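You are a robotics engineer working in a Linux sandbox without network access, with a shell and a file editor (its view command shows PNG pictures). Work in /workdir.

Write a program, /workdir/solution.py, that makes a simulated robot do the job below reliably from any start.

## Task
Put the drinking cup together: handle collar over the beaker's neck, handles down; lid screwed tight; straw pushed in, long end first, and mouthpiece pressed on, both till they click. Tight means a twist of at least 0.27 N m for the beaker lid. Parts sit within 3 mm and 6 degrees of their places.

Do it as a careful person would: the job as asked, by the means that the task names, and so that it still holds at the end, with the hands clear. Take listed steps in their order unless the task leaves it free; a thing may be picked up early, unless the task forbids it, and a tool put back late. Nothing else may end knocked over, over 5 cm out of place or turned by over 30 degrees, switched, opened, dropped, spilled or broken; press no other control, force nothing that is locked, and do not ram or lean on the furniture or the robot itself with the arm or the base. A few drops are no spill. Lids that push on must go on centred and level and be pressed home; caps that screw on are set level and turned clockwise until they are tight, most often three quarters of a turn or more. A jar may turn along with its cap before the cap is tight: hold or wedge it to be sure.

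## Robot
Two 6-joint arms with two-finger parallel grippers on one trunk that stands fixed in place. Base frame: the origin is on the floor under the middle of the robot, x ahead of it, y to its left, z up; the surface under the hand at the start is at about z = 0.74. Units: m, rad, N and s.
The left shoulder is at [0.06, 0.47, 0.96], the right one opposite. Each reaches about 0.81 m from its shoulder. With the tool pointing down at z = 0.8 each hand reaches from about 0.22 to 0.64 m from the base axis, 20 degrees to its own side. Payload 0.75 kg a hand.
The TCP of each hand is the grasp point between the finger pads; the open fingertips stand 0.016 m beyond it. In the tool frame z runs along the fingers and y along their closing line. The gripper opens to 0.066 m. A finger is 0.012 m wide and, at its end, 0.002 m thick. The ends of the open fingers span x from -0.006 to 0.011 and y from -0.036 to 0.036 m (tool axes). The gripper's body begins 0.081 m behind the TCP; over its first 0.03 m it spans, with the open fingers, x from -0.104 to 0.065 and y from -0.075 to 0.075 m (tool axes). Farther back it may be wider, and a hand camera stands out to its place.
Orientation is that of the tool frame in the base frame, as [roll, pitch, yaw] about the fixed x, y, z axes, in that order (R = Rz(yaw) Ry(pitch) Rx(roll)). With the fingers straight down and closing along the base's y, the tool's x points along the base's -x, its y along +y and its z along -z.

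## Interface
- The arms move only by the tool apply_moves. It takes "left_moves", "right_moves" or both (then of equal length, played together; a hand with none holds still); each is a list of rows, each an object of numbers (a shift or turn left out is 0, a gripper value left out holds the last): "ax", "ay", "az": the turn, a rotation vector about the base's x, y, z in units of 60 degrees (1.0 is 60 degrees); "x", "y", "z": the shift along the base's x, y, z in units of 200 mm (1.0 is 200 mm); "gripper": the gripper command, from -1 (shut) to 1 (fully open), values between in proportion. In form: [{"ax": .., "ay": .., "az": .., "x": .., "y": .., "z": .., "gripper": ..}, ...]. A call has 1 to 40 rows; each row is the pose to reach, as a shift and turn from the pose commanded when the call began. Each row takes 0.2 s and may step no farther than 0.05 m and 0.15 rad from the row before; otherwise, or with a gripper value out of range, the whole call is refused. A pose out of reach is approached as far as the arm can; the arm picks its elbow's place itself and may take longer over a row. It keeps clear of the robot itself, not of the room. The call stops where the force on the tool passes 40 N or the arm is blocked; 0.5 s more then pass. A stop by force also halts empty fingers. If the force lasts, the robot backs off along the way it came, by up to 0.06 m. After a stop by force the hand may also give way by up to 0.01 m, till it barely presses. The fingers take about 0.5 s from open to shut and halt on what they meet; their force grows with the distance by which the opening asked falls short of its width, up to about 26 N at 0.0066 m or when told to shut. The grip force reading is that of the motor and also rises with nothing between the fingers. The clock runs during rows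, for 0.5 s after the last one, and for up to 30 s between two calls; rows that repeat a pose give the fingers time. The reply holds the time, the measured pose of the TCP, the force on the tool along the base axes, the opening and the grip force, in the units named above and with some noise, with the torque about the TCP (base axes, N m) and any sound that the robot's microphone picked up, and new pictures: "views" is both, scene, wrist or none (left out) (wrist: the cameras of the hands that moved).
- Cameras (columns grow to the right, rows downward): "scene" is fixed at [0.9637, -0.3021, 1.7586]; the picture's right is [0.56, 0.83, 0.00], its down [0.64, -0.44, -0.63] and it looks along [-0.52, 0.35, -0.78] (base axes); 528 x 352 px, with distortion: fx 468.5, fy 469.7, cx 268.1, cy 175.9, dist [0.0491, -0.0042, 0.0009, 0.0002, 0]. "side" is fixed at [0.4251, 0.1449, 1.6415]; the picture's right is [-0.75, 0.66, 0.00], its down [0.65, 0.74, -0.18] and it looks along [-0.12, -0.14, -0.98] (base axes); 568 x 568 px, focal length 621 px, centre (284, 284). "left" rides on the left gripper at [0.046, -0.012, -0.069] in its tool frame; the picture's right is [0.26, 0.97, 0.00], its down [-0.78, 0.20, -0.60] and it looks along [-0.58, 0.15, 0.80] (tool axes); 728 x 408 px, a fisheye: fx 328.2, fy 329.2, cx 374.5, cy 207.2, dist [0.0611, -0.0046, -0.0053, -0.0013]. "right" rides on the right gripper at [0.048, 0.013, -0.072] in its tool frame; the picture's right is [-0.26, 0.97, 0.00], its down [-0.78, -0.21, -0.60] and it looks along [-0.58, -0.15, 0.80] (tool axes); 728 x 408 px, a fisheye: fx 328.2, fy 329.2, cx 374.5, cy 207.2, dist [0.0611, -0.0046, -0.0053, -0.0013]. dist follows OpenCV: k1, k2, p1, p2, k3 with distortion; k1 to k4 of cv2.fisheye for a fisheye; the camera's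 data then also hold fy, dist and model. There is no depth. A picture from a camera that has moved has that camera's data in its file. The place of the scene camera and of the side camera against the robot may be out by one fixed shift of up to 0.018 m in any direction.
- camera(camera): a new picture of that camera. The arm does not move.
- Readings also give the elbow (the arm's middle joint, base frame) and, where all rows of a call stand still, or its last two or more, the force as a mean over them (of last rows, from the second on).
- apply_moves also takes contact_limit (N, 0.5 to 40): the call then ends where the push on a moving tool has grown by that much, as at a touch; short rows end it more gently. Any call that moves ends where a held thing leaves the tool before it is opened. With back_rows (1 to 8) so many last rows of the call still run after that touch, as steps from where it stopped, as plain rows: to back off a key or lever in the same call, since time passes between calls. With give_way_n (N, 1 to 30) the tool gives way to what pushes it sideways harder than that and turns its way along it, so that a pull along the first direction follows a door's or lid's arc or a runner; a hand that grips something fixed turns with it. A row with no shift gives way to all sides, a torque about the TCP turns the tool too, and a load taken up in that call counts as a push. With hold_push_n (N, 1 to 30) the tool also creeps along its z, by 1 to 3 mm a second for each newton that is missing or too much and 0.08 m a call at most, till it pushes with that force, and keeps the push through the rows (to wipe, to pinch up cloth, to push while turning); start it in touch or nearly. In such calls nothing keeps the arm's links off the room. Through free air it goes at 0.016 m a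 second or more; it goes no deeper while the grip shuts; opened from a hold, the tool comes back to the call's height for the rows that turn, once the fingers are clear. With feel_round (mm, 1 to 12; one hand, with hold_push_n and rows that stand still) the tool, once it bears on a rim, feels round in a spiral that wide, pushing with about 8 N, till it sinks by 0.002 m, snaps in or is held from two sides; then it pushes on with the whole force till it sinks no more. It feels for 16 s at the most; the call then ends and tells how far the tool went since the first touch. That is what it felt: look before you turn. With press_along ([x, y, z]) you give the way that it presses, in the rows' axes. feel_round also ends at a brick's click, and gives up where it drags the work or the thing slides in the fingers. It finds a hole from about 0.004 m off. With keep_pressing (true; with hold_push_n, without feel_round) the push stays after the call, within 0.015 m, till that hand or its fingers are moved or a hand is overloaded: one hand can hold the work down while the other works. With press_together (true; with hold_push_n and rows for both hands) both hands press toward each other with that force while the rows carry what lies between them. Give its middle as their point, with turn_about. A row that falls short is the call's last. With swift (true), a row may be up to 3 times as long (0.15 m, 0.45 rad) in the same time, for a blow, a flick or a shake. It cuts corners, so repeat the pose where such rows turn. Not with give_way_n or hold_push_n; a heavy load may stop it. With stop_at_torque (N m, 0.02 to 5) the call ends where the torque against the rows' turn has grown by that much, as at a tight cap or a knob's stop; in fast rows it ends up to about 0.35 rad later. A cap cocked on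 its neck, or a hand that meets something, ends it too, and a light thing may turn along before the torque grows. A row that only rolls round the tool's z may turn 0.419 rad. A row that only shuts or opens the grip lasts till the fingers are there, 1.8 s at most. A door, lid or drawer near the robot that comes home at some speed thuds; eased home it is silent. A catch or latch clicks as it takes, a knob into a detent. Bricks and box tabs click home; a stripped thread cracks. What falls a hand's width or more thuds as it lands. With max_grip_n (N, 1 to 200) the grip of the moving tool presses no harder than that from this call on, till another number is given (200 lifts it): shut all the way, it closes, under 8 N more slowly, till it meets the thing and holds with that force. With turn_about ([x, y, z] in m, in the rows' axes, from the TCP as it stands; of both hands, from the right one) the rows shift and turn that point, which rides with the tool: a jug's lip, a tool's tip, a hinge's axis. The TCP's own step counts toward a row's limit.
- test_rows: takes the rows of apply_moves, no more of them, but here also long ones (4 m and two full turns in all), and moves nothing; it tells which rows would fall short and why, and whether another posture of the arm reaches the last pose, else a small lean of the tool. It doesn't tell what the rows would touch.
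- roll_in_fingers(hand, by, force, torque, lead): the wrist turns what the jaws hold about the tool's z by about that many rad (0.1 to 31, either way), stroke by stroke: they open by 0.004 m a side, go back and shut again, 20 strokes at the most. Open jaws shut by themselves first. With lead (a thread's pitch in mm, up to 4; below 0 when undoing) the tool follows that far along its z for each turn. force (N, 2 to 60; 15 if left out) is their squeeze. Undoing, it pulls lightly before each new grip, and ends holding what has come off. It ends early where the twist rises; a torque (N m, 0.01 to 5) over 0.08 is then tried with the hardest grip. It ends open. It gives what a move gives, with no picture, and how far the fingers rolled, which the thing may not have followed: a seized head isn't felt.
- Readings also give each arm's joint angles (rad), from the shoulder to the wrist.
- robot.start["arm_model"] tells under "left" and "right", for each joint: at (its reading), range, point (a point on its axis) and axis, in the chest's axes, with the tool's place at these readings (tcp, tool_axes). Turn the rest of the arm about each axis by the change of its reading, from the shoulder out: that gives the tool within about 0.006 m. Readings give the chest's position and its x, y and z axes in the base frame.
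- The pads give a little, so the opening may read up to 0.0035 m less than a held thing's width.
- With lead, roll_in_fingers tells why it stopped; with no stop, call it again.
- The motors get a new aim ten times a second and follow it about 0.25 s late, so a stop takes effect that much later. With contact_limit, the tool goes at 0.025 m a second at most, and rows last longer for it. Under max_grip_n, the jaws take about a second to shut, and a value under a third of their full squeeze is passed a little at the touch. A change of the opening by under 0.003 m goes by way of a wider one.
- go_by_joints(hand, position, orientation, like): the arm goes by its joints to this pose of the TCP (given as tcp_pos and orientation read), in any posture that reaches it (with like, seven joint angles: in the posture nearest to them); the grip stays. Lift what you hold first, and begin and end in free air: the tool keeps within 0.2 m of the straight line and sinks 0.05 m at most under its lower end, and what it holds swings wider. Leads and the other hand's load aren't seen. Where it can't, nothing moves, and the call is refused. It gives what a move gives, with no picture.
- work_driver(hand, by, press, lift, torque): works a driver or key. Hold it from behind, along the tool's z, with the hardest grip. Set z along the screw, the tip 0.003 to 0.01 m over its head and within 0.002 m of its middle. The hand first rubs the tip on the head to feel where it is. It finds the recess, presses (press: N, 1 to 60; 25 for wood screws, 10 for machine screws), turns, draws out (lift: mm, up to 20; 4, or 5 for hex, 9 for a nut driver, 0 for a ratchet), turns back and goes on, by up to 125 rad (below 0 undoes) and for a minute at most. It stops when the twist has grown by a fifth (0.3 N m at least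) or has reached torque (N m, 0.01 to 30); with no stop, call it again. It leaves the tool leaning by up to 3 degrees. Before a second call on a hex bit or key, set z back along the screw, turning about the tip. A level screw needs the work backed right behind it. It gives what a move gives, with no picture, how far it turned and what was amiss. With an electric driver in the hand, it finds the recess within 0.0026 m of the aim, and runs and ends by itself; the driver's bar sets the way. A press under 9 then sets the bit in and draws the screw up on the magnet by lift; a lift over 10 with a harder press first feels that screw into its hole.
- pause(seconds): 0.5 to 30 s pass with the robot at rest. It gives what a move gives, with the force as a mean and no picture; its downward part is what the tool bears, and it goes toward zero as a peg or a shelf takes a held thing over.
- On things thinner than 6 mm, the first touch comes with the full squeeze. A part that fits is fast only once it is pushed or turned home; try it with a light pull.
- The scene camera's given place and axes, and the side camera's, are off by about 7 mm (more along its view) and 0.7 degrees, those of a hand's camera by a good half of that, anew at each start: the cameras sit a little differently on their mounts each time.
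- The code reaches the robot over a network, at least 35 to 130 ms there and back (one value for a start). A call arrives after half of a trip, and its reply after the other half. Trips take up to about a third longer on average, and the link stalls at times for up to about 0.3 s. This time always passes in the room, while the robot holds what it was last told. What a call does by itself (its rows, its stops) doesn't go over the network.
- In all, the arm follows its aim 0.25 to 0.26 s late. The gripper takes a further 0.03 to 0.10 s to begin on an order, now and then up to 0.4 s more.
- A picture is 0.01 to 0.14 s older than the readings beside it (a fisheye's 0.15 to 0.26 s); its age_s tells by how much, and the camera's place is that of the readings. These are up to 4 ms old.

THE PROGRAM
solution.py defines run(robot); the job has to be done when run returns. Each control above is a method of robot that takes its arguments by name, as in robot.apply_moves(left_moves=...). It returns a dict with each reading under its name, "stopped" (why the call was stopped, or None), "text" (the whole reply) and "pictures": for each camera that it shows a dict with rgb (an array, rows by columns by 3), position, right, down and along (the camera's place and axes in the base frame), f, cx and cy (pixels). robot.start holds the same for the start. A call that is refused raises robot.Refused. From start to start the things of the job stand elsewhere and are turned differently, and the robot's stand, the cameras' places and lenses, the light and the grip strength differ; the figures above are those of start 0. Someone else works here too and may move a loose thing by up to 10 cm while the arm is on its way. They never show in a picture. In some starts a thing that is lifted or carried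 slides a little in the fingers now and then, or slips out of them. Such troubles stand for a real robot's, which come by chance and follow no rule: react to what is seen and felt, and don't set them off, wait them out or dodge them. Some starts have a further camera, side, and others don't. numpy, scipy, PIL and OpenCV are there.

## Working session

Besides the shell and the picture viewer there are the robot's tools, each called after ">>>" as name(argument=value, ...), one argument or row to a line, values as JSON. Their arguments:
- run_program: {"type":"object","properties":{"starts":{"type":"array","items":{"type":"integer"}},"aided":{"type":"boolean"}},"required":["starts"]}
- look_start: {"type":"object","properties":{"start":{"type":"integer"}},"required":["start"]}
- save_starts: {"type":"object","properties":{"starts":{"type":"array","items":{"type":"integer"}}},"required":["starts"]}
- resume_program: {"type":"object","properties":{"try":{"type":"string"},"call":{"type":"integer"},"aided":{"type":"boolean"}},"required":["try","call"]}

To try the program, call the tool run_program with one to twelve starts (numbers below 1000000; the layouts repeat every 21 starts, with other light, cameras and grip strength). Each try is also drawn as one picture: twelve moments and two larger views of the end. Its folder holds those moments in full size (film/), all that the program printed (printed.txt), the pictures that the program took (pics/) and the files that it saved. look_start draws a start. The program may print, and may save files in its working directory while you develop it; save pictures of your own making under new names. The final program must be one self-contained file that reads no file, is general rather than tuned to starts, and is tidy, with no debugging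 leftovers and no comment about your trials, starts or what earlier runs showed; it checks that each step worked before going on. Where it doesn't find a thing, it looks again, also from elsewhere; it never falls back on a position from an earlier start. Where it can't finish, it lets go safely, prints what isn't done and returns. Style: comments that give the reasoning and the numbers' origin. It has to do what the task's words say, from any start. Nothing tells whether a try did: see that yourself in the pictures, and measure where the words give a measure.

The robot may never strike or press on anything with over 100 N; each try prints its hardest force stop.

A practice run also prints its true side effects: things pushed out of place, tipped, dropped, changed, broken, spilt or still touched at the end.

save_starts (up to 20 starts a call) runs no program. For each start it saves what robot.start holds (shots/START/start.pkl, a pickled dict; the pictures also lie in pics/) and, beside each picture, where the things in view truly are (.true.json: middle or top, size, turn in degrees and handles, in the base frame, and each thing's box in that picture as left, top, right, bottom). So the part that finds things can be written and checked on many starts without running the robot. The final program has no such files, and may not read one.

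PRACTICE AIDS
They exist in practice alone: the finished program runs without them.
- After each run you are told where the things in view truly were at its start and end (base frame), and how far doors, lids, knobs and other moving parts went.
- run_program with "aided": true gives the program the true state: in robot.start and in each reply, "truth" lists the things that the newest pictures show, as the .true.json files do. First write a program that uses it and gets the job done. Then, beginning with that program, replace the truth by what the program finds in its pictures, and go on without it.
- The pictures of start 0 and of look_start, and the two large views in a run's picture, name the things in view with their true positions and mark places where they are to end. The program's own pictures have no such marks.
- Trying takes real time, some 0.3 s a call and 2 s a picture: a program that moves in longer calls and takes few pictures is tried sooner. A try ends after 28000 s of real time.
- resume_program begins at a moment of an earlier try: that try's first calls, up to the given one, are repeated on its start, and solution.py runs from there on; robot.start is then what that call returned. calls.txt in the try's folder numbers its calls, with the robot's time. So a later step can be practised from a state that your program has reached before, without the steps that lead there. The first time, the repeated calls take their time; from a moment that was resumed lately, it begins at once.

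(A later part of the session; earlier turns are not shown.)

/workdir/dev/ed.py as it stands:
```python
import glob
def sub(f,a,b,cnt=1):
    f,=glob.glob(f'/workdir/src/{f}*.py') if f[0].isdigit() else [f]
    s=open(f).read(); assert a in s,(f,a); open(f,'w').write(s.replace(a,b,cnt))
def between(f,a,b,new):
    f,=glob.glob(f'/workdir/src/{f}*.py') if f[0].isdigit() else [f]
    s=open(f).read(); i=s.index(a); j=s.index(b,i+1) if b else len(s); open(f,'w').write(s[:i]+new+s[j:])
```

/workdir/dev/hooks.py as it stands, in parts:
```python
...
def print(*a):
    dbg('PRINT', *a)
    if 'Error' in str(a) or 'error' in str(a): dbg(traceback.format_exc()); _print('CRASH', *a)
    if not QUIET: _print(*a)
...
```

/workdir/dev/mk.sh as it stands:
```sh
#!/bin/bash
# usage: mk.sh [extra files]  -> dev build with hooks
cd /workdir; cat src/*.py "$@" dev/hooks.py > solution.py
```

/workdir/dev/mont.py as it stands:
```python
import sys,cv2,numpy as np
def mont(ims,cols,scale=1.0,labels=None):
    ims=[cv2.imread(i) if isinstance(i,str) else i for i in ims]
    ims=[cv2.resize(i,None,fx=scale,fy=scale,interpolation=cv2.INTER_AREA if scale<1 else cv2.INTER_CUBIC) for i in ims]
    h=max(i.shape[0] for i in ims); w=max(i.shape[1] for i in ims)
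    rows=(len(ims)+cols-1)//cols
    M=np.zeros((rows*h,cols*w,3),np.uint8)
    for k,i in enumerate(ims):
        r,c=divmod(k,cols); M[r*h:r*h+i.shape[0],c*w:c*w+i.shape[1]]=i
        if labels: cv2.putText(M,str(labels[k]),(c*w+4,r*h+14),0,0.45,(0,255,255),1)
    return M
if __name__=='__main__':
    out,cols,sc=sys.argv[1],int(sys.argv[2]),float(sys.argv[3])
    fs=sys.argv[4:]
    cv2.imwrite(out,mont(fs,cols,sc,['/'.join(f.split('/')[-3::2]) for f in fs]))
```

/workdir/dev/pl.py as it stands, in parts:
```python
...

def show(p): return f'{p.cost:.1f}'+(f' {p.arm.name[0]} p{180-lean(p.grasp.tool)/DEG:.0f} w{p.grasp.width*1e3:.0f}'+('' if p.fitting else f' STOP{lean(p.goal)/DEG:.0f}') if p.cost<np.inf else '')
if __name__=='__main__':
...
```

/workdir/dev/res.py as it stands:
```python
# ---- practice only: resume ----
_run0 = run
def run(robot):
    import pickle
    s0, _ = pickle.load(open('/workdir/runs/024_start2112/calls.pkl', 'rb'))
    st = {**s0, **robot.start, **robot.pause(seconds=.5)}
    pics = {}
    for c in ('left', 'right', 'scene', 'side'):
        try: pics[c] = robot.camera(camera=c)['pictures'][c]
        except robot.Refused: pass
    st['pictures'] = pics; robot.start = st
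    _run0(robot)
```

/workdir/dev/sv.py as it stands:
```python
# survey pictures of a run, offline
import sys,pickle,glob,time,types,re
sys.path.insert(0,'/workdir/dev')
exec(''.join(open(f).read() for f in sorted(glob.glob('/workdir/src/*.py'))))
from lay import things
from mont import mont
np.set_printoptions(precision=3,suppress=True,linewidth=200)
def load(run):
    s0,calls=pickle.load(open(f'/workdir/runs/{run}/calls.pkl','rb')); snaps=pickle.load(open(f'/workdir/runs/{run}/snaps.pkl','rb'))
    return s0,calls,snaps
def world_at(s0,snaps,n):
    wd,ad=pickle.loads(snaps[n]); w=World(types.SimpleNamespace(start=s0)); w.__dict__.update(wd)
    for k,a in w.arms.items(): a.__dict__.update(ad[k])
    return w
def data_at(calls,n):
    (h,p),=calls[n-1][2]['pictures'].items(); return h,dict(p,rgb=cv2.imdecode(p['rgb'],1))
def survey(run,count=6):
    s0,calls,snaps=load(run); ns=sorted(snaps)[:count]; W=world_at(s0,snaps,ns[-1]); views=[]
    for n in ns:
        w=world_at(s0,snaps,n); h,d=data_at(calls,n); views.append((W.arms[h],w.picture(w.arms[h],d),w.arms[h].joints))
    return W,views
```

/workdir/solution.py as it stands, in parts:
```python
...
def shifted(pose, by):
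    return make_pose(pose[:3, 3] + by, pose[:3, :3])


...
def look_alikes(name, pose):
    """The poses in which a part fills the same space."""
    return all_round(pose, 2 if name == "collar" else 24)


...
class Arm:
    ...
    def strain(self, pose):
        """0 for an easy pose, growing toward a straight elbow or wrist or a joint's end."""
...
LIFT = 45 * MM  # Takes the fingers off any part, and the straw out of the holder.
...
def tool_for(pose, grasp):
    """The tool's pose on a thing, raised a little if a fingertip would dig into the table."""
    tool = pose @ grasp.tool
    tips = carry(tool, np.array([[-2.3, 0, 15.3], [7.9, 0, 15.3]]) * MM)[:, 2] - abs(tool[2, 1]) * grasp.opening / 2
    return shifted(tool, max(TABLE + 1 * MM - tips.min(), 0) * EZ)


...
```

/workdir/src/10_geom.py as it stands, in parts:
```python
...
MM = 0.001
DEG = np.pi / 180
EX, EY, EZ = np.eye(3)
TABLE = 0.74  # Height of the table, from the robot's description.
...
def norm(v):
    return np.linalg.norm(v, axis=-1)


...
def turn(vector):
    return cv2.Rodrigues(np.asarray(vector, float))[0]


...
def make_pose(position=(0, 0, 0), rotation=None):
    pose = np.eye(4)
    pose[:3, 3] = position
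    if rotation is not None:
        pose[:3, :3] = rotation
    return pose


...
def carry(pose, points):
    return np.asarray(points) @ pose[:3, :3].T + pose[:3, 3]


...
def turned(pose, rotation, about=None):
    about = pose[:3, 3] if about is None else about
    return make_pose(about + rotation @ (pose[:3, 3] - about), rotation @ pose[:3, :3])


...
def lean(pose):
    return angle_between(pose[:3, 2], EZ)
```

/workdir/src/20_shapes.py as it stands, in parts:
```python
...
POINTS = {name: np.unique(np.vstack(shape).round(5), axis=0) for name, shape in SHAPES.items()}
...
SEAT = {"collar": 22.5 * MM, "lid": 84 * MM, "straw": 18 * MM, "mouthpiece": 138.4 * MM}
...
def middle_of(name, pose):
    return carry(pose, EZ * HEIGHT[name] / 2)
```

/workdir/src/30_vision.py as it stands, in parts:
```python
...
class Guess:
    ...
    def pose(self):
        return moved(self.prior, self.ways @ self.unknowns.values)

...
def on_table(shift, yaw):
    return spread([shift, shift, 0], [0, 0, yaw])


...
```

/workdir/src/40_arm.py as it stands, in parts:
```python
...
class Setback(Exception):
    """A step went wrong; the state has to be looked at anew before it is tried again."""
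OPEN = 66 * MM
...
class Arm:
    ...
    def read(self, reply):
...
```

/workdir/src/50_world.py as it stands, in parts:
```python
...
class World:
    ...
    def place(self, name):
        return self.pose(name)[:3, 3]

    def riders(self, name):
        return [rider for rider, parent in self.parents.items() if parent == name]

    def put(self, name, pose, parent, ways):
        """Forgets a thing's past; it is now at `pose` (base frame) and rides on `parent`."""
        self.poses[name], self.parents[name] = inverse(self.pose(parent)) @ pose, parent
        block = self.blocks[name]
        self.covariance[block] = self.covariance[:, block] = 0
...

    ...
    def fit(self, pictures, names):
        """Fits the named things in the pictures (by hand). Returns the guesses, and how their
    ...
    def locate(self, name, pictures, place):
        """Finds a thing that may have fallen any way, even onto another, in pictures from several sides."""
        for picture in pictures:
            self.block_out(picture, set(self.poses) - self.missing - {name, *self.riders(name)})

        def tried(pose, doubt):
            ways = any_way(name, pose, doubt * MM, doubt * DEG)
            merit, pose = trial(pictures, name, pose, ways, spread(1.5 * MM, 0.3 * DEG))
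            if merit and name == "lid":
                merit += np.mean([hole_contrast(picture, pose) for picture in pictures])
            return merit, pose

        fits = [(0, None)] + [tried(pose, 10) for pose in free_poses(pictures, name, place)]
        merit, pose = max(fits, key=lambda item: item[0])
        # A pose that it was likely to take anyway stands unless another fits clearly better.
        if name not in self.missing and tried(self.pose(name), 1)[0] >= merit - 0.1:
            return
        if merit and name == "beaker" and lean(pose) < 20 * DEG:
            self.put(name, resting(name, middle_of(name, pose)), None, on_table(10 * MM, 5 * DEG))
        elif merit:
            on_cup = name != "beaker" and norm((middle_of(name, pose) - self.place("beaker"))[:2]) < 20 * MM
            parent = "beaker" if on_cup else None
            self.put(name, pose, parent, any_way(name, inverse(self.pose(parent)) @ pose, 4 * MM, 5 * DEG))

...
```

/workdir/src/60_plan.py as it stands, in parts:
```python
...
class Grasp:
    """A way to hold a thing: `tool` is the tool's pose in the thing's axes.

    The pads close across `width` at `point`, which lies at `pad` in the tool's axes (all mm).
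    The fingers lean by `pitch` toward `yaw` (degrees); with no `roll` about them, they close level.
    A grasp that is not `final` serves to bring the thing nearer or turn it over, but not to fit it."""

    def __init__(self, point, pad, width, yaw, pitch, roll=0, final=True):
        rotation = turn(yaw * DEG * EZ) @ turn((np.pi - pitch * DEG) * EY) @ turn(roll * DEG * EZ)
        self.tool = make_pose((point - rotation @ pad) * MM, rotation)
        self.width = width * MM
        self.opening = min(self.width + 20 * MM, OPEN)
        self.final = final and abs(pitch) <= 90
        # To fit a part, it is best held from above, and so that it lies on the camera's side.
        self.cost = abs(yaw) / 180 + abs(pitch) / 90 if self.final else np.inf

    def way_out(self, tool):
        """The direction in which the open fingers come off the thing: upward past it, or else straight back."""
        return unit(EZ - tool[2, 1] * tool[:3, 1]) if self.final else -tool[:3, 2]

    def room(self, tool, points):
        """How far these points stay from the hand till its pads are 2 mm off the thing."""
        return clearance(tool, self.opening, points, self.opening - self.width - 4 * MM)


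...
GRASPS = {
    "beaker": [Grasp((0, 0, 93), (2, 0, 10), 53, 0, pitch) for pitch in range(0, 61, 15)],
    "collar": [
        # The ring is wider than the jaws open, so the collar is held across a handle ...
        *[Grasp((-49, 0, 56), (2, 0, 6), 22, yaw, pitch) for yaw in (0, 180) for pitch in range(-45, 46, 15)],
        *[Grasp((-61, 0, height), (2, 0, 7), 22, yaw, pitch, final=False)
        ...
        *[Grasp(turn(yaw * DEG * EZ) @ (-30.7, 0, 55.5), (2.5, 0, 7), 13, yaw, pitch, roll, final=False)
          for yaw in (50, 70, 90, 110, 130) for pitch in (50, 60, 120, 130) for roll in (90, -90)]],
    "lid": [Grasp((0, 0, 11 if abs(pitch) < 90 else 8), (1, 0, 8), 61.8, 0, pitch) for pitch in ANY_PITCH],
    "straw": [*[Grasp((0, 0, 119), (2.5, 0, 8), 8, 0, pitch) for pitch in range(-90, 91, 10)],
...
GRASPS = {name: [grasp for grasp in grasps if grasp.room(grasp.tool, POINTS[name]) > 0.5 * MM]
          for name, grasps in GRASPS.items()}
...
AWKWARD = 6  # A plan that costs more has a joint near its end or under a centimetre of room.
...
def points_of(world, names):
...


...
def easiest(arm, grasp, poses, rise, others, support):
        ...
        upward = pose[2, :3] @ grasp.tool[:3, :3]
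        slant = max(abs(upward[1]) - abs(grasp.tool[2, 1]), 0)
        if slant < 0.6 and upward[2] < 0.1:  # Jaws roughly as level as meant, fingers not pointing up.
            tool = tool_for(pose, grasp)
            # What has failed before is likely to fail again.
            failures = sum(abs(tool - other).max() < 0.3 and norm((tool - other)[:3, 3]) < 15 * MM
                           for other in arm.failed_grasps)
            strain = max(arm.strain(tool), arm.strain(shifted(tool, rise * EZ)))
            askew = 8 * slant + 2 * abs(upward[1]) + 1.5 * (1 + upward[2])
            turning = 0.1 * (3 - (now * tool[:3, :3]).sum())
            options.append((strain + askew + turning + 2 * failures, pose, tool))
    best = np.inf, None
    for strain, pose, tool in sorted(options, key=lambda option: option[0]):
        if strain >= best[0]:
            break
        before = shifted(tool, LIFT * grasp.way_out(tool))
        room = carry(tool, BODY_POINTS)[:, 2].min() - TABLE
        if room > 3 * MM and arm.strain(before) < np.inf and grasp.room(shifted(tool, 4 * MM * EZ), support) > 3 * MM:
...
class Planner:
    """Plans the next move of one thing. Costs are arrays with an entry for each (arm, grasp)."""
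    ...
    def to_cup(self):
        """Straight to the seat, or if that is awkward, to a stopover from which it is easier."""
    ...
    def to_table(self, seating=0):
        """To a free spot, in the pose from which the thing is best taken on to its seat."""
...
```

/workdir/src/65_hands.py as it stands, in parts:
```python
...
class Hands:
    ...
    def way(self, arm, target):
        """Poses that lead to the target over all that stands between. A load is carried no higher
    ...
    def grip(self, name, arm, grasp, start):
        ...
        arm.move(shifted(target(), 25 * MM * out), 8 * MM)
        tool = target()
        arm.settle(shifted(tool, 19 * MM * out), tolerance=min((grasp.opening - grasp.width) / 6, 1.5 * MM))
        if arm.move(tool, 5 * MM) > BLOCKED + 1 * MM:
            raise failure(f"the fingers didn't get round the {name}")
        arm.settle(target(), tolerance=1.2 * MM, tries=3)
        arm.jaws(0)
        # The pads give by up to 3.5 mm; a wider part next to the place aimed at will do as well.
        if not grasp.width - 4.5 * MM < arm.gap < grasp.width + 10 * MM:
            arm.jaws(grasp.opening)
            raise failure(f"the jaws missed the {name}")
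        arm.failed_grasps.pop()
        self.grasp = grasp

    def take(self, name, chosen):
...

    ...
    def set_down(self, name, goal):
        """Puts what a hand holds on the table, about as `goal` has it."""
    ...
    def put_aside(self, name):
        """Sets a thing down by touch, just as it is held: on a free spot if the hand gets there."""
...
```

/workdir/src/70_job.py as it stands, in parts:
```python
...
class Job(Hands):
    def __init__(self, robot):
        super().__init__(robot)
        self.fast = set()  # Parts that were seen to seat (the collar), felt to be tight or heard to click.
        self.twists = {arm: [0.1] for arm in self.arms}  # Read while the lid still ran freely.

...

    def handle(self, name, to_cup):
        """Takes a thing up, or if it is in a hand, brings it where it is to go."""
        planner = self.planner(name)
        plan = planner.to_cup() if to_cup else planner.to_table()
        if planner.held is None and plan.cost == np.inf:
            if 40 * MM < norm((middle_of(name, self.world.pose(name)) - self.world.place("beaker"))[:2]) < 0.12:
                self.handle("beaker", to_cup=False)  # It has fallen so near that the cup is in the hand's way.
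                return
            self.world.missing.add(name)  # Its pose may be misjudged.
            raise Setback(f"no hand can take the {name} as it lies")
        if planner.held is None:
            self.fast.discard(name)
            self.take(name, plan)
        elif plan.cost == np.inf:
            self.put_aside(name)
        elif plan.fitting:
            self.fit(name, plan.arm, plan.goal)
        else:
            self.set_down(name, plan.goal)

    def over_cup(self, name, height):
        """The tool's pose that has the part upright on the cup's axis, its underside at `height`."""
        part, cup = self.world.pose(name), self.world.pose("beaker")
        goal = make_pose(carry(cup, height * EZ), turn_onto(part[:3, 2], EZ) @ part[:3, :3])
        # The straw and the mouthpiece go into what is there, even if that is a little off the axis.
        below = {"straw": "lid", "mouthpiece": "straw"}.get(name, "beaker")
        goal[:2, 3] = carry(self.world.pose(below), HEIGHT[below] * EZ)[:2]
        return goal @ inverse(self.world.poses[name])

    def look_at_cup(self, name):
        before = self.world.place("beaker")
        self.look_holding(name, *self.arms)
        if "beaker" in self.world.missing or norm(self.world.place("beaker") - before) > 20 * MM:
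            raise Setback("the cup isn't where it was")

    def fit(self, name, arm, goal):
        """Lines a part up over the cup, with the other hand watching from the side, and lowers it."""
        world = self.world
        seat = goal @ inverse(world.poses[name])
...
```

```bash
cd /workdir && awk -F'[][ ]' '$2>=608 && $2<=653' runs/027_start2/log.txt | cut -c1-210; echo; awk -F'[][ ]' '$2>=446 && $2<=470' runs/027_start3/log.txt | cut -c1-260; echo;  awk -F'[][ ]' '$2>=660 && $2<=690' runs/027_start4/log.txt | cut -c1-200
```

```text
[609 1051s] look l bea 9/9[-8 2 0] col 38/38[-8 2 1] str 73/76[-7 1 0]t88/88 0.2s
[609 1051s] > watch right 
[611 1056s] look r bea 34/35[-8 2 0] col 77/79[-7 1 1] lid 21/21[-8 2 0] hol 106/106[-7 2 -4] str 92/98[-8 1 0]t88/88 mou 40/45[-6 2 0] 0.2s
[611 1056s] PRINT locate straw 3 ('kept', None, 88, ([-8., 1., 0.])) str[287. 154.] y-108 t88 z-2
[611 1056s] > to_table 
[611 1056s] > take straw left c6.2 p75 w8
[611 1056s] > park right
[615 1073s] look l bea 52/59[-8 2 0] col 91/98[-7 1 1] lid 12/12[-8 2 0] str 177/177[-8 1 0]t88/88 0.2s
[617 1075s] look l bea 27/43[-7 2 0] col 96/99[-6 1 1] str 196/198[-7 0 0]t88/88 0.4s
[620 1078s] look l col 53/53[-6 1 1] str 229/233[-8 1 0]t88/88 0.5s
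[623 1082s] look l str 142/143[-9 1 1]t88/88 0.3s
[623 1082s] < take gap 6.30 lean 87.84
[623 1082s] > to_table 
[623 1082s] > set_down straw 
[625 1094s] look l hol 73/73[-7 2 -4] str 140/141[-8 1 0]t88/87 0.2s
[627 1095s] look l hol 66/66[-7 2 -4] str 140/141[-8 2 0]t88/87 0.2s
[633 1102s] look l hol 71/71[-6 2 -4] str 160/160[-6 0 0]t88/88 mou 12/12[-5 1 0] 0.2s
[633 1102s] > take straw left c2.3 p70 w8
[635 1106s] look l hol 112/118[-6 1 -4] str 160/162[-6 0 0]t88/88 mou 56/56[-5 1 0] 0.2s
[637 1107s] look l hol 76/106[-7 2 -4] str 163/163[-6 0 0]t88/88 mou 59/59[-6 1 0] 0.4s
[640 1110s] look l hol 44/74[-6 2 -4] str 155/164[-7 0 0]t88/88 mou 47/47[-6 1 0] 0.5s
[644 1116s] look l hol 89/115[-6 2 -4] str 31/31[-6 -1 0]t89/90 mou 59/59[-6 1 0] 0.2s
[644 1116s] < take gap 6.80 lean 89.71
[644 1116s] > fit straw left 
[645 1121s] > watch right 
[648 1126s] look lr hol 83/83[-7 1 -4] str 73/77[-7 0 0]t1/0 mou 30/31[-6 0 0] MISSING {'lid', 'collar'} 2.4s
[649 1130s] > enter straw left
[651 1130s] look lr hol 83/83[-6 2 -4] str 67/76[-7 1 0] mou 28/31[-6 1 0] MISSING {'beaker', 'lid', 'collar'} 2.9s
[651 1130s] PRINT Setback: the cup isn't where it was
[651 1130s] > recover
[653 1135s] > find beaker
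[653 1135s] > watch right 
[653 1135s] > park left

[446 761s] look l bea 26/30[1 -2 0] col 96/98[1 -2 0] MISSING {'lid'} 0.4s
[446 761s] > watch left 
[448 763s] look l bea 23/26[0 -2 0] col 99/104[0 -2 0] hol 7/7 MISSING {'lid'} 0.4s
[448 763s] PRINT locate lid 3 ('new', None, 179, ([-1., -1., 2.])) lid[369. 275.] y170 t180 z-3
[448 763s] > to_table 
[448 763s] > take lid left c27.5 p180 w62
[452 775s] look l col 73/74[-1 -1 0] lid 207/211[1 -2 2]t180/179 0.1s
[454 776s] look l col 87/87[-1 -1 0] lid 227/238[1 -2 2]t180/179 0.1s
[457 780s] look l col 61/62[-2 0 0] lid 284/286[1 -2 2]t180/180 0.1s
[458 781s]   TEXT apply_moves stops so far: 1, the hardest at 40 N
[458 781s]   TEXT apply_moves stopped in row 1 (left hand): the force on the tool passed its limit at 40 N (the readings are from after the stop); the commanded pose is now the measured one
[458 781s] PRINT Setback: the left hand fell short: stopped in row 1 (left hand): the force on the tool passed its limit at 40 N (the readings are from after the stop); the commanded pose is now the measured one
[458 781s] > recover
[459 782s]   TEXT go_by_joints stops so far: 1, the hardest at 40 N
[460 783s]   TEXT apply_moves stops so far: 1, the hardest at 40 N
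[461 784s]   TEXT go_by_joints stops so far: 1, the hardest at 40 N
[461 784s] > to_table 
[461 784s] > take lid left c28.9 p180 w62
[462 788s]   TEXT apply_moves stops so far: 1, the hardest at 40 N
[463 789s]   TEXT apply_moves stops so far: 1, the hardest at 40 N
[464 789s] look l col 72/74 lid 150/212 0.3s
[465 791s]   TEXT apply_moves stops so far: 1, the hardest at 40 N
[466 791s] look l col 73/73 lid 239/243 0.1s
[467 792s]   TEXT apply_moves stops so far: 1, the hardest at 40 N
[468 793s]   TEXT apply_moves stops so far: 1, the hardest at 40 N
[469 793s] look l col 65/65 lid 286/288 0.1s
[470 795s]   TEXT apply_moves stops so far: 1, the hardest at 40 N

[663 1057s] look lr bea 41/41[8 -9 0] col 37/38[8 -8 0] lid 30/30[8 -9 0] hol 55/55[9 -8 -4] str 95/108[10 -7 1]t0/2 mou 31/44[11 -8 0]t7/2 0.8s
[669 1062s] look lr bea 42/42[8 -9 0] col 43/43[8 -8 0] lid 41/41[8 -9 0] hol 55/55[8 -8 -4] str 88/110[9 -8 1]t0/2 mou 28/45[10 -9 0]t9/1 1.0s
[672 1065s] look lr bea 39/39[8 -9 0] col 53/55[8 -8 0] lid 84/89[8 -9 0] hol 56/56[8 -8 -4] str 71/111[10 -7 0]t0/2 3.5s
[672 1065s] < enter False mou[421. 73.] y72 t10 z142
[672 1065s] PRINT Setback: the left hand can't reach that far
[672 1065s] > recover
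[675 1072s] > to_table 
[675 1072s] > set_down mouthpiece 
[675 1072s] > park right
[680 1092s] look l col 115/137[9 -9 0] lid 14/14[9 -9 0] mou 34/49[8 -8 1]t43/11 1.0s
[681 1097s]   TEXT apply_moves left hand out of reach, approached as far as the arm can: row 19 (row 19: the arm would meet the robot's body; short by 0.001 m and 0.087 rad)
[681 1097s] PRINT Setback: the left hand fell short: out of reach
[681 1097s] > recover
[684 1101s] > fit mouthpiece left 
[685 1105s] > watch right 
[688 1109s] look lr bea 56/56[9 -9 0] col 135/146[9 -9 0] lid 109/111[9 -9 -1] hol 145/157[7 -9 -4] str 90/98[8 -9 0] mou 40/71[6 -9 0]t35/6 1.0s
[689 1111s] > enter mouthpiece left
```

```bash
cd /workdir && python3 -c "
import cv2,numpy as np
d='runs/027_start2/ov/'
ims=[cv2.imread(d+n+'.jpg') for n in ('0611_right','0615_left','0620_left','0623_left')]
cv2.imwrite('/tmp/a.png',np.vstack([np.hstack(ims[:2]),np.hstack(ims[2:])]))
"; cat > /tmp/t.py <<'EOF'
exec(open('/workdir/dev/sv.py').read())
s0,calls,snaps=load('027_start2')
for n in range(611,648):
    k,kw,r=calls[n-1]
    T={t['name']:t for t in r.get('truth') or []}; b=T.get('drinking beaker') or T.get('handle collar')
    print(n,k[:6],[ (a[0],len(v)) for a,v in kw.items() if a.endswith('moves')],np.array(r['left_tcp_pos']),np.array(r['left_joint angles'])[[0,1,3,4,5,6]].round(1),np.array(r['left_contact_force']).round(0),[l for l in r['text'].splitlines() if l.startswith('heard')],b and (b['centre'],b['tilt']))
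EOF
OMP_NUM_THREADS=1 python3 /tmp/t.py | cut -c1-200 | head -18
```

```text
Traceback (most recent call last):
  File "/tmp/t.py", line 6, in <module>
    print(n,k[:6],[ (a[0],len(v)) for a,v in kw.items() if a.endswith('moves')],np.array(r['left_tcp_pos']),np.array(r['left_joint angles'])[[0,1,3,4,5,6]].round(1),np.array(r['left_contact_force']).round(0),[l for l in r['text'].splitlines() if l.startswith('heard')],b and (b['centre'],b['tilt']))
                                                                                         ~^^^^^^^^^^^^^^^^
KeyError: 'left_tcp_pos'
```

View /tmp/a.png

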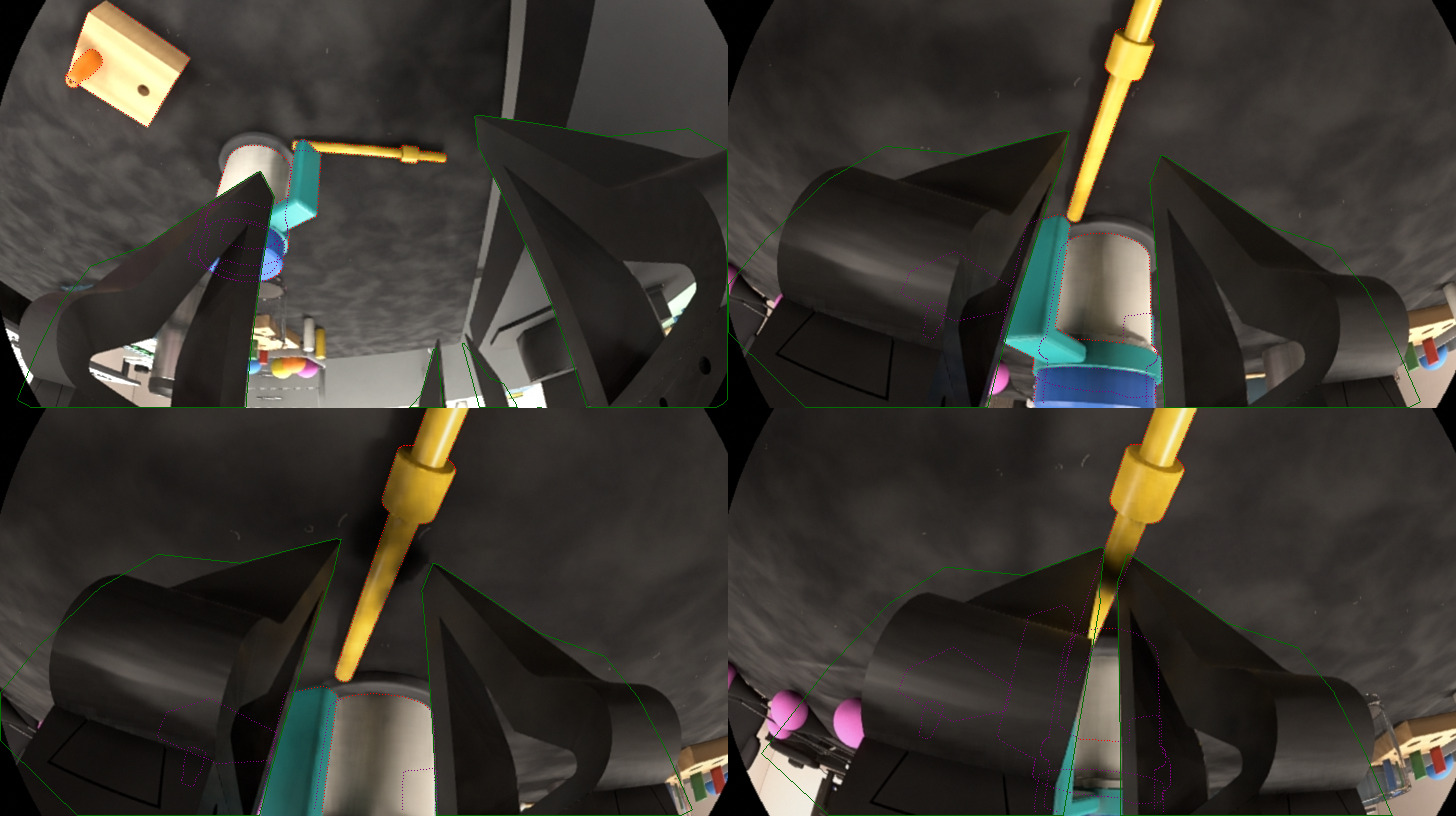

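```bash
cd /workdir && cat > /tmp/t.py <<'EOF'
exec(open('/workdir/dev/sv.py').read())
for run,a,b in (('027_start2',619,628),('027_start3',455,459)):
  s0,calls,snaps=load(run)
  for n in range(a,b):
    k,kw,r=calls[n-1]
    if 'left_tcp_pos' not in r: 
        T={t['name']:t for t in r.get('truth') or []}; print(n,[(k[:6],T[k]['centre'],T[k]['tilt']) for k in ('drinking beaker','handle collar','valve straw') if k in T]); continue
    print(n,k[:6],[ (a[0],len(v)) for a,v in kw.items() if a.endswith('moves')],np.array(r['left_tcp_pos']),np.array(r['left_joint angles'])[[0,1,3,4,5,6]].round(1),np.array(r['left_contact_force']).round(0),r['left_finger_gap'],[l for l in r['text'].splitlines() if l.startswith('heard')])
EOF
OMP_NUM_THREADS=1 python3 /tmp/t.py | cut -c1-200
```

```text
619 apply_ [('l', 5)] [0.277 0.145 0.762] [ 1.   0.4  2.1 -0.4  0.4  1.1] [-2.  4.  4.] 0.0282 []
620 [('drinki', [0.388, 0.148, 0.789], 0), ('handle', [0.388, 0.149, 0.793], 0), ('valve ', [0.287, 0.154, 0.746], 88)]
621 apply_ [('l', 2)] [0.278 0.145 0.762] [ 1.   0.4  2.1 -0.4  0.4  1.1] [-2.  2.  4.] 0.0063 []
622 apply_ [('l', 8)] [0.28  0.146 0.802] [ 1.   0.3  2.1 -0.3  0.5  1. ] [ 0. -0. -8.] 0.0063 []
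623 [('drinki', [0.399, 0.15, 0.797], 17), ('handle', [0.401, 0.151, 0.801], 17), ('valve ', [0.289, 0.154, 0.785], 88)]
624 apply_ [('l', 23)] [ 0.303 -0.065  0.794] [ 1.1  0.8  1.2  0.1  0.9 -0.5] [-5.  9.  2.] 0.0063 []
625 [('drinki', [0.329, 0.105, 0.775], 92), ('handle', [0.332, 0.102, 0.775], 92), ('valve ', [0.307, -0.059, 0.776], 88)]
626 apply_ [('l', 3)] [ 0.305 -0.066  0.78 ] [ 1.1  0.9  1.2  0.1  0.8 -0.5] [-5.  8.  2.] 0.0063 []
627 [('drinki', [0.329, 0.105, 0.775], 92), ('handle', [0.332, 0.102, 0.775], 92), ('valve ', [0.308, -0.061, 0.761], 88)]
455 apply_ [('l', 3)] [0.371 0.276 0.785] [ 0.6  0.4  2.  -0.   0.7  1.4] [ 1. -1.  4.] 0.0659 []
456 apply_ [('l', 6)] [0.371 0.276 0.764] [ 0.6  0.5  2.  -0.   0.7  1.4] [-1.  1.  3.] 0.0659 []
457 [('drinki', [0.299, 0.2, 0.789], 0), ('handle', [0.299, 0.2, 0.793], 0), ('valve ', [0.347, 0.006, 0.808], 0)]
458 apply_ [('l', 2)] [0.372 0.276 0.766] [ 0.6  0.5  2.  -0.   0.7  1.4] [ 1. -1.  6.] 0.0599 []
```

```bash
cd /workdir && cat > /tmp/t.py <<'EOF'
exec(open('/workdir/dev/sv.py').read())
from collections import Counter
def show(p): return f'{p.cost:.1f}'+(f' {p.arm.name[0]} p{180-lean(p.grasp.tool)/DEG:.0f} w{p.grasp.width*1e3:.0f}'+('' if p.fitting else f' STOP{lean(p.goal)/DEG:.0f}') if p.cost<np.inf else '')
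new=[]
for h in (12,25):
  for yaw in (45,60,75,105,120,135,-45,-60,-75,-105,-120,-135):
    for pitch in (75,90,105,120,-75,-90,-105,-120):
        g=Grasp((-61.2, 0, h), (2, 0, 7), 12, yaw, pitch, final=False); g.tag=(h,yaw,pitch)
        g.width=.018; g.opening=.032
        if g.room(g.tool,POINTS['collar'])>.5*MM: new.append(g)
print(len(new))
GRASPS['collar']+=new
s0,calls,snaps=load('025_start2112'); w=world_at(s0,snaps,57)
c0=w.pose('collar'); b=w.place('beaker')
for az in range(0,360,45):
  for roll in (0,-13):
    c=turned(c0@make_pose(rotation=turn(roll*DEG*EZ)),turn(az*DEG*EZ),b); w.put('collar',c,None,on_table(0,0))
    P=Planner(w,'collar'); o=np.argsort(P.taking)[:4]
    print(az,round(c[2,0],2),[(round(float(P.taking[i]),1),P.holds[i][0].name[0],getattr(P.holds[i][1],'tag',P.holds[i][1].width)) for i in o if P.taking[i]<np.inf])
EOF
OMP_NUM_THREADS=1 python3 /tmp/t.py
```

```text
158
0 0.22 [(3.2, 'l', (12, 120, -105)), (3.2, 'l', (25, 120, -75)), (3.4, 'l', (12, 120, -120)), (3.5, 'l', (25, -60, 75))]
0 0.44 [(0.8, 'l', (25, 120, -90)), (0.8, 'l', (12, 120, -90)), (1.1, 'l', (25, -60, 90)), (1.2, 'l', (12, -60, 90))]
45 0.22 [(3.1, 'r', (25, 120, -75)), (3.2, 'l', (25, -60, 75)), (3.9, 'l', (12, -60, 105)), (3.9, 'l', (12, 120, -105))]
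45 0.44 [(0.9, 'l', (25, -60, 90)), (0.9, 'l', (12, -60, 90)), (1.2, 'l', (12, 120, -90)), (1.3, 'l', (25, 120, -90))]
90 0.22 [(3.1, 'r', (25, 120, -75)), (3.1, 'l', (12, -60, 105)), (3.2, 'r', (12, 120, -105)), (3.7, 'r', (25, -60, 75))]
90 0.44 [(0.8, 'l', (25, -60, 90)), (0.8, 'l', (12, -60, 90)), (0.8, 'r', (25, 120, -90)), (0.8, 'r', (12, 120, -90))]
135 0.22 [(3.2, 'l', (12, -60, 105)), (3.3, 'l', (12, -60, 120)), (3.3, 'r', (12, 120, -105)), (3.3, 'r', (12, -60, 105))]
135 0.44 [(0.9, 'r', (12, -60, 90)), (0.9, 'r', (25, -60, 90)), (1.0, 'r', (12, 120, -90)), (1.0, 'r', (25, 120, -90))]
180 0.22 [(4.1, 'r', (12, -60, 105)), (4.9, 'r', (12, 120, -105)), (5.8, 'r', (12, -60, 120)), (6.5, 'r', (12, 120, -120))]
180 0.44 [(0.9, 'r', (12, -60, 90)), (2.3, 'r', (12, 120, -90)), (2.4, 'r', (25, 120, -90)), (3.3, 'r', (25, -60, 90))]
225 0.22 [(9.3, 'l', 0.041)]
225 0.44 [(9.3, 'l', 0.041), (10.5, 'l', 0.041)]
270 0.22 [(3.1, 'l', (25, 120, -75)), (4.3, 'l', (25, -60, 75)), (6.2, 'l', (25, 135, -75)), (7.2, 'l', (25, -45, 75))]
270 0.44 [(1.9, 'l', (25, 120, -90)), (3.1, 'l', (25, -60, 90)), (3.4, 'l', (25, 135, -75)), (3.6, 'l', (12, 135, -75))]
315 0.22 [(3.1, 'l', (25, 120, -75)), (3.3, 'l', (12, 120, -105)), (5.4, 'l', (12, -60, 105)), (5.6, 'l', (12, 135, -90))]
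315 0.44 [(0.7, 'l', (25, 120, -90)), (0.7, 'l', (12, 120, -90)), (2.6, 'l', (25, -60, 90)), (2.6, 'l', (12, -60, 90))]
```

```bash
cd /workdir && python3 - <<'EOF'
exec(open('/workdir/dev/ed.py').read())
sub('50','''            on_cup = name != "beaker" and norm((middle_of(name, pose) - self.place("beaker"))[:2]) < 20 * MM
            parent = "beaker" if on_cup else None
''','''            raised = carry(pose, POINTS[name])[:, 2].min() > TABLE + 12 * MM  # Over the beaker's foot, too.
            on_cup = name != "beaker" and raised and norm((middle_of(name, pose) - self.place("beaker"))[:2]) < 20 * MM
            parent = "beaker" if on_cup else None
''')
sub('60','''    A grasp that is not `final` serves to bring the thing nearer or turn it over, but not to fit it."""

    def __init__(self, point, pad, width, yaw, pitch, roll=0, final=True):
''','''    A grasp that is not `final` serves to bring the thing nearer or turn it over, but not to fit it.
    One that is `skew` twists the thing as the jaws close, and is a last resort."""

    def __init__(self, point, pad, width, yaw, pitch, roll=0, final=True, skew=False):
''')
sub('60','''        self.final = final and abs(pitch) <= 90
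''','''        self.final = final and abs(pitch) <= 90
        self.skew = skew
''')
sub('60','''          for yaw in (50, 70, 90, 110, 130) for pitch in (50, 60, 120, 130) for roll in (90, -90)]],
''','''          for yaw in (50, 70, 90, 110, 130) for pitch in (50, 60, 120, 130) for roll in (90, -90)],
        # Fallen with its handles round the beaker, it leaves the fingers room only at a handle's end.
        *[Grasp((-61, 0, 16), (2, 0, 7), 11, yaw, pitch, roll, final=False, skew=True)
          for yaw in (60, -60) for pitch in (75, 90, 105) for roll in (0, 180)]],
''')
sub('60','''            askew = 8 * slant + 2 * abs(upward[1]) + 1.5 * (1 + upward[2])
''','''            askew = 8 * slant + 2 * abs(upward[1]) + 1.5 * (1 + upward[2]) + 2 * AWKWARD * grasp.skew
''')
sub('70','''        self.twists = {arm''','''        self.made_way = set()  # Parts for which the cup has been moved since they were last taken up.
        self.twists = {arm''')
sub('70','''    def handle(self, name, to_cup):
        """Takes a thing up, or if it is in a hand, brings it where it is to go."""
        planner = self.planner(name)
        plan = planner.to_cup() if to_cup else planner.to_table()
        if planner.held is None and plan.cost == np.inf:
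            if 40 * MM < norm((middle_of(name, self.world.pose(name)) - self.world.place("beaker"))[:2]) < 0.12:
                self.handle("beaker", to_cup=False)  # It has fallen so near that the cup is in the hand's way.
                return
            self.world.missing.add(name)  # Its pose may be misjudged.
            raise Setback(f"no hand can take the {name} as it lies")
        if planner.held is None:
            self.fast.discard(name)
            self.take(name, plan)
        elif plan.cost == np.inf:
            self.put_aside(name)
        elif plan.fitting:
            self.fit(name, plan.arm, plan.goal)
        else:
            self.set_down(name, plan.goal)
''','''    def handle(self, name, to_cup):
        """Takes a thing up, or if it is in a hand, brings it where it is to go."""
        planner = self.planner(name)
        plan = planner.to_cup() if to_cup else planner.to_table()
        if planner.held is None:
            self.fetch(name, plan, cramped=plan.cost == np.inf or planner.taking.min() > AWKWARD)
        elif plan.cost == np.inf:
            self.put_aside(name)
        elif plan.fitting:
            self.fit(name, plan.arm, plan.goal)
        else:
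            self.set_down(name, plan.goal)

    def fetch(self, name, plan, cramped):
        """Takes a thing up as planned, or first the cup, if that is in the way."""
        if name not in self.made_way and self.hemmed_in(name, cramped):
            way_out = self.planner("beaker").to_table()
            if way_out.cost < np.inf:
                self.take("beaker", way_out)
                self.made_way.add(name)
                return
        if plan.cost == np.inf:
            self.world.missing.add(name)  # Its pose may be misjudged.
            raise Setback(f"no hand can take the {name} as it lies")
        self.fast.discard(name)
        self.take(name, plan)
        self.made_way.discard(name)

    def hemmed_in(self, name, cramped):
        """Whether a part is hard to get at beside the cup, or lies under a handle, where lifting it would tip the cup."""
        world, points = self.world, points_of(self.world, [name])
        if name == "beaker" or world.parents[name]:
            return False
        low = points[points[:, 2] < TABLE + SEAT["collar"], :2]
        roof = KDTree(points_of(world, world.riders("beaker"))[:, :2])
        near = norm(low - world.place("beaker")[:2]) < 0.12  # The hand is about that wide.
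        return (cramped and near.any()) or (roof.query(low)[0] < 6 * MM).any()
''')
EOF
python3 dev/lint.py; grep -n "def norm" -A4 src/10_geom.py; python3 -c "
from scipy.spatial import KDTree; import numpy as np
print(KDTree(np.empty((0,2))).query(np.ones((2,2)))[0], KDTree(np.ones((2,2))).query(np.empty((0,2)))[0])"; dev/mk.sh dev/res.py
```

```text
line 1881 122
blank runs 0 lines 2069
35:def norm(v):
36-    return np.linalg.norm(v, axis=-1)
37-
38-
39-def unit(v):
[inf inf] []
```

>>> resume_program(
  try="023_start2112",
  call=80,
  aided=true,
)

```text
start 2112: the program ran to its end; ended at 631 s after 219 calls; force stops 0; side effects: none; picture: runs/028_start2112/film.png
truly, at the start (base frame, m): drinking beaker middle [0.394, 0.027, 0.789], turned -105.0 degrees; handle collar middle [0.568, 0.071, 0.771], turned 25.0 degrees; beaker lid middle [0.414, 0.181, 0.753], turned -31.0 degrees; valve straw middle [0.496, -0.07, 0.808], turned -94.0 degrees; mouthpiece middle [0.493, -0.114, 0.778], turned -94.0 degrees; foam ball middle [0.476, -0.201, 0.772], turned -87.0 degrees; straw holder middle [0.494, -0.092, 0.756], turned -94.0 degrees; second target rod middle [0.552, -0.196, 0.774], turned to -0.0 degrees (shut 0.0, open 8.0); foam ball middle [0.508, -0.392, 0.773], turned -75.0 degrees; lid middle [0.58, 0.33, 0.9], turned -60.0 degrees; tumbler middle [0.445, 0.33, 0.786], turned -90.0 degrees; fifth target rod middle [0.567, -0.377, 0.774], turned to 0.0 degrees (shut 0.0, open 8.0); foam ball middle [0.641, -0.087, 0.772], turned -83.0 degrees; travel mug middle [0.58, 0.33, 0.816], turned -60.0 degrees; first target rod middle [0.701, -0.08, 0.774], turned to -0.0 degrees (shut 0.0, open 8.0)
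truly, at the end (base frame, m): drinking beaker middle [0.337, 0.012, 0.789], turned -95.0 degrees; handle collar middle [0.322, 0.012, 0.78], turned -61.0 degrees; beaker lid middle [0.414, 0.181, 0.753], turned -31.0 degrees; valve straw middle [0.496, -0.07, 0.808], turned -94.0 degrees; mouthpiece middle [0.493, -0.114, 0.778], turned -94.0 degrees; tumbler middle [0.445, 0.33, 0.786], turned -90.0 degrees; lid middle [0.58, 0.33, 0.9], turned -60.0 degrees; foam ball middle [0.476, -0.201, 0.772], turned -87.0 degrees; foam ball middle [0.508, -0.392, 0.773], turned -75.0 degrees; wooden peg middle [0.43, 0.5, 0.77], turned -90.0 degrees; travel mug middle [0.58, 0.33, 0.816], turned -60.0 degrees; fifth target rod middle [0.567, -0.377, 0.774], turned to 0.0 degrees (shut 0.0, open 8.0); second target rod middle [0.552, -0.196, 0.774], turned to -0.0 degrees (shut 0.0, open 8.0); wooden peg middle [0.43, 0.57, 0.77], turned -90.0 degrees; straw holder middle [0.494, -0.092, 0.756], turned -94.0 degrees; wooden peg middle [0.564, 0.482, 0.776], turned -90.0 degrees
truly, parts that move: second target rod turns from 0 (shut) to 8 (open) degrees: -0 at the start, -0 to -0 on the way, -0 at the end; fifth target rod turns from 0 (shut) to 8 (open) degrees: 0 at the start, 0 to 0 on the way, 0 at the end; first target rod turns from 0 (shut) to 8 (open) degrees: -0 at the start, -0 to -0 on the way, -0 at the end; fourth target rod turns from 0 (shut) to 8 (open) degrees: 0 at the start, 0 to 0 on the way, 0 at the end
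```

```bash
cd /workdir && cat dev/src_023/*.py > solution.py; grep -E 'PRINT|take|set_down' runs/028_start2112/log.txt | cut -c1-200 | head -12; cat > /tmp/t.py <<'EOF'
exec(open('/workdir/dev/sv.py').read())
print(sum(g.skew for g in GRASPS['collar']))
for h in (12,16,20):
  print(h,[(yaw,pitch,roll,round(float(Grasp((-61, 0, h), (2, 0, 7), 11, yaw, pitch, roll).room(Grasp((-61, 0, h), (2, 0, 7), 11, yaw, pitch, roll).tool,POINTS['collar']))*1e3,1)) for yaw in (60,) for pitch in (75,90,105) for roll in (0,180)])
EOF
OMP_NUM_THREADS=1 python3 /tmp/t.py
```

```text
[35 193s] PRINT locate collar 3 ('new', None, 88, ([1., 5., -0.])) col[379. 29.] y-71 t88 z-8
[35 193s] > take beaker right c0.2 p15 w53
[45 219s] < take gap 50.70 lean 1.25
[45 219s] > set_down beaker 
[63 249s] PRINT locate collar 3 ('kept', None, 88, ([1., 6., 0.])) col[322. 12.] y-61 t88 z-8
[63 249s] PRINT Setback: no hand can take the collar as it lies
[73 274s] PRINT locate collar 3 ('kept', None, 88, ([1., 6., 0.])) col[322. 12.] y-61 t88 z-8
[73 274s] PRINT Setback: no hand can take the collar as it lies
[83 298s] PRINT locate collar 3 ('kept', None, 88, ([1., 6., 0.])) col[322. 12.] y-61 t88 z-8
[83 298s] PRINT Setback: no hand can take the collar as it lies
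[93 321s] PRINT locate collar 3 ('kept', None, 88, ([1., 6., 0.])) col[322. 12.] y-61 t88 z-8
[93 321s] PRINT Setback: no hand can take the collar as it lies
0
12 [(60, 75, 0, 0.0), (60, 75, 180, 0.0), (60, 90, 0, 0.0), (60, 90, 180, 0.0), (60, 105, 0, 0.0), (60, 105, 180, 0.0)]
16 [(60, 75, 0, 0.0), (60, 75, 180, 0.0), (60, 90, 0, 0.0), (60, 90, 180, 0.0), (60, 105, 0, 0.0), (60, 105, 180, 0.0)]
20 [(60, 75, 0, 0.0), (60, 75, 180, 0.0), (60, 90, 0, 0.0), (60, 90, 180, 0.0), (60, 105, 0, 0.0), (60, 105, 180, 0.0)]
```

```bash
cd /workdir && python3 - <<'EOF'
exec(open('/workdir/dev/ed.py').read())
sub('60','(2, 0, 7), 11, yaw, pitch, roll, final=False, skew=True)','(2, 0, 7), 18, yaw, pitch, roll, final=False, skew=True)')
sub('60','self.opening = min(self.width + 20 * MM, OPEN)','self.opening = min(self.width + (14 if skew else 20) * MM, OPEN)')
sub('65','''        if not grasp.width - 4.5 * MM < arm.gap < grasp.width + 10 * MM:''','''        if not grasp.width / (2 if grasp.skew else 1) - 4.5 * MM < arm.gap < grasp.width + 10 * MM:''')
sub('70','''"""Whether a part is hard to get at beside the cup, or lies under a handle, where lifting it would tip the cup."""''','''"""Whether a part is hard to get at beside the cup, or lies under a handle and would tip it if lifted."""''')
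EOF
python3 dev/lint.py; cat > /tmp/t.py <<'EOF'
exec(open('/workdir/dev/sv.py').read())
def show(p): return f'{p.cost:.1f}'+(f' {p.arm.name[0]} p{180-lean(p.grasp.tool)/DEG:.0f} w{p.grasp.width*1e3:.0f}'+('' if p.fitting else f' STOP{lean(p.goal)/DEG:.0f}') if p.cost<np.inf else '')
print(sum(g.skew for g in GRASPS['collar']))
s0,calls,snaps=load('028_start2112'); w=world_at(s0,snaps,63)
for k in range(4):
    t=time.time(); p=Planner(w,'collar').to_cup(); print(show(p),time.time()-t)
    if p.fitting or p.cost==np.inf: break
    w.put('collar',p.goal,None,on_table(0,0))
EOF
OMP_NUM_THREADS=1 python3 /tmp/t.py; dev/mk.sh dev/res.py
```

```text
blank runs 0 lines 2069
12
inf 8.086486101150513
```

>>> resume_program(
  try="023_start2112",
  call=80,
  aided=true,
)

```text
start 2112: the program ran to its end; ended at 630 s after 218 calls; force stops 0; side effects: none; picture: runs/029_start2112/film.png
truly, at the start (base frame, m): drinking beaker middle [0.394, 0.027, 0.789], turned -105.0 degrees; handle collar middle [0.568, 0.071, 0.771], turned 25.0 degrees; beaker lid middle [0.414, 0.181, 0.753], turned -31.0 degrees; valve straw middle [0.496, -0.07, 0.808], turned -94.0 degrees; mouthpiece middle [0.493, -0.114, 0.778], turned -94.0 degrees; foam ball middle [0.476, -0.201, 0.772], turned -87.0 degrees; straw holder middle [0.494, -0.092, 0.756], turned -94.0 degrees; second target rod middle [0.552, -0.196, 0.774], turned to -0.0 degrees (shut 0.0, open 8.0); foam ball middle [0.508, -0.392, 0.773], turned -75.0 degrees; lid middle [0.58, 0.33, 0.9], turned -60.0 degrees; tumbler middle [0.445, 0.33, 0.786], turned -90.0 degrees; fifth target rod middle [0.567, -0.377, 0.774], turned to 0.0 degrees (shut 0.0, open 8.0); foam ball middle [0.641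, -0.087, 0.772], turned -83.0 degrees; travel mug middle [0.58, 0.33, 0.816], turned -60.0 degrees; first target rod middle [0.701, -0.08, 0.774], turned to -0.0 degrees (shut 0.0, open 8.0)
truly, at the end (base frame, m): drinking beaker middle [0.336, 0.019, 0.789], turned -100.0 degrees; handle collar middle [0.321, 0.02, 0.78], turned -66.0 degrees; beaker lid middle [0.414, 0.181, 0.753], turned -31.0 degrees; valve straw middle [0.496, -0.07, 0.808], turned -94.0 degrees; mouthpiece middle [0.493, -0.114, 0.778], turned -94.0 degrees; tumbler middle [0.445, 0.33, 0.786], turned -90.0 degrees; lid middle [0.58, 0.33, 0.9], turned -60.0 degrees; foam ball middle [0.476, -0.201, 0.772], turned -87.0 degrees; foam ball middle [0.508, -0.392, 0.773], turned -75.0 degrees; wooden peg middle [0.43, 0.5, 0.77], turned -90.0 degrees; travel mug middle [0.58, 0.33, 0.816], turned -60.0 degrees; second target rod middle [0.552, -0.196, 0.774], turned to -0.0 degrees (shut 0.0, open 8.0); fifth target rod middle [0.567, -0.377, 0.774], turned to 0.0 degrees (shut 0.0, open 8.0); wooden peg middle [0.43, 0.57, 0.77], turned -90.0 degrees; straw holder middle [0.494, -0.092, 0.756], turned -94.0 degrees; wooden peg middle [0.564, 0.482, 0.776], turned -90.0 degrees
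truly, parts that move: second target rod turns from 0 (shut) to 8 (open) degrees: -0 at the start, -0 to -0 on the way, -0 at the end; fifth target rod turns from 0 (shut) to 8 (open) degrees: 0 at the start, 0 to 0 on the way, 0 at the end; first target rod turns from 0 (shut) to 8 (open) degrees: -0 at the start, -0 to -0 on the way, -0 at the end; fourth target rod turns from 0 (shut) to 8 (open) degrees: 0 at the start, 0 to 0 on the way, 0 at the end
```

```bash
cd /workdir && cat dev/src_023/*.py > solution.py; cat > /tmp/t.py <<'EOF'
exec(open('/workdir/dev/sv.py').read())
s0,calls,snaps=load('028_start2112'); w=world_at(s0,snaps,63)
P=Planner(w,'collar'); print(np.sort(P.taking)[:4]); print(w.pose('collar')[2])
sup=points_of(w,['beaker'])
for g in GRASPS['collar']:
  if g.skew:
    for pose in look_alikes('collar',w.pose('collar')):
        up=pose[2,:3]@g.tool[:3,:3]; tool=tool_for(pose,g)
        if up[2]<0: print(up.round(2),round(float(g.room(shifted(tool,.004*EZ),sup))*1e3,1),[ (round(a.strain(tool),1),round(a.strain(shifted(tool,LIFT*g.way_out(tool))),1)) for a in w.arms.values()])
EOF
OMP_NUM_THREADS=1 python3 /tmp/t.py | sed 's/np.float64//g'
```

```text
[inf inf inf inf]
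[ 0.224 -0.974  0.036  0.779]
[ 0.15 -0.68 -0.72] 0.0 [(inf, inf), ((1.1), (1.0))]
[-0.15  0.68 -0.72] 0.0 [(inf, inf), ((0.5), (0.4))]
[-0.04 -0.68 -0.73] 1.3 [(inf, inf), ((1.3), (1.3))]
[ 0.04  0.68 -0.73] 1.3 [(inf, inf), ((0.1), (0.1))]
[-0.22 -0.68 -0.7 ] 0.2 [(inf, inf), ((1.6), (1.7))]
[ 0.22  0.68 -0.7 ] 0.2 [(inf, inf), ((0.0), (0.0))]
[ 0.21  0.29 -0.93] 1.8 [((0.0), (0.0)), (inf, inf)]
[-0.21 -0.29 -0.93] 1.8 [((0.2), (0.2)), (inf, inf)]
[-0.04  0.29 -0.96] 1.7 [((0.1), (0.0)), (inf, inf)]
[ 0.04 -0.29 -0.96] 1.7 [((0.1), (0.0)), (inf, inf)]
[-0.28  0.29 -0.91] 2.2 [((0.4), (0.3)), (inf, inf)]
[ 0.28 -0.29 -0.91] 2.2 [((0.0), (0.0)), (inf, inf)]
```

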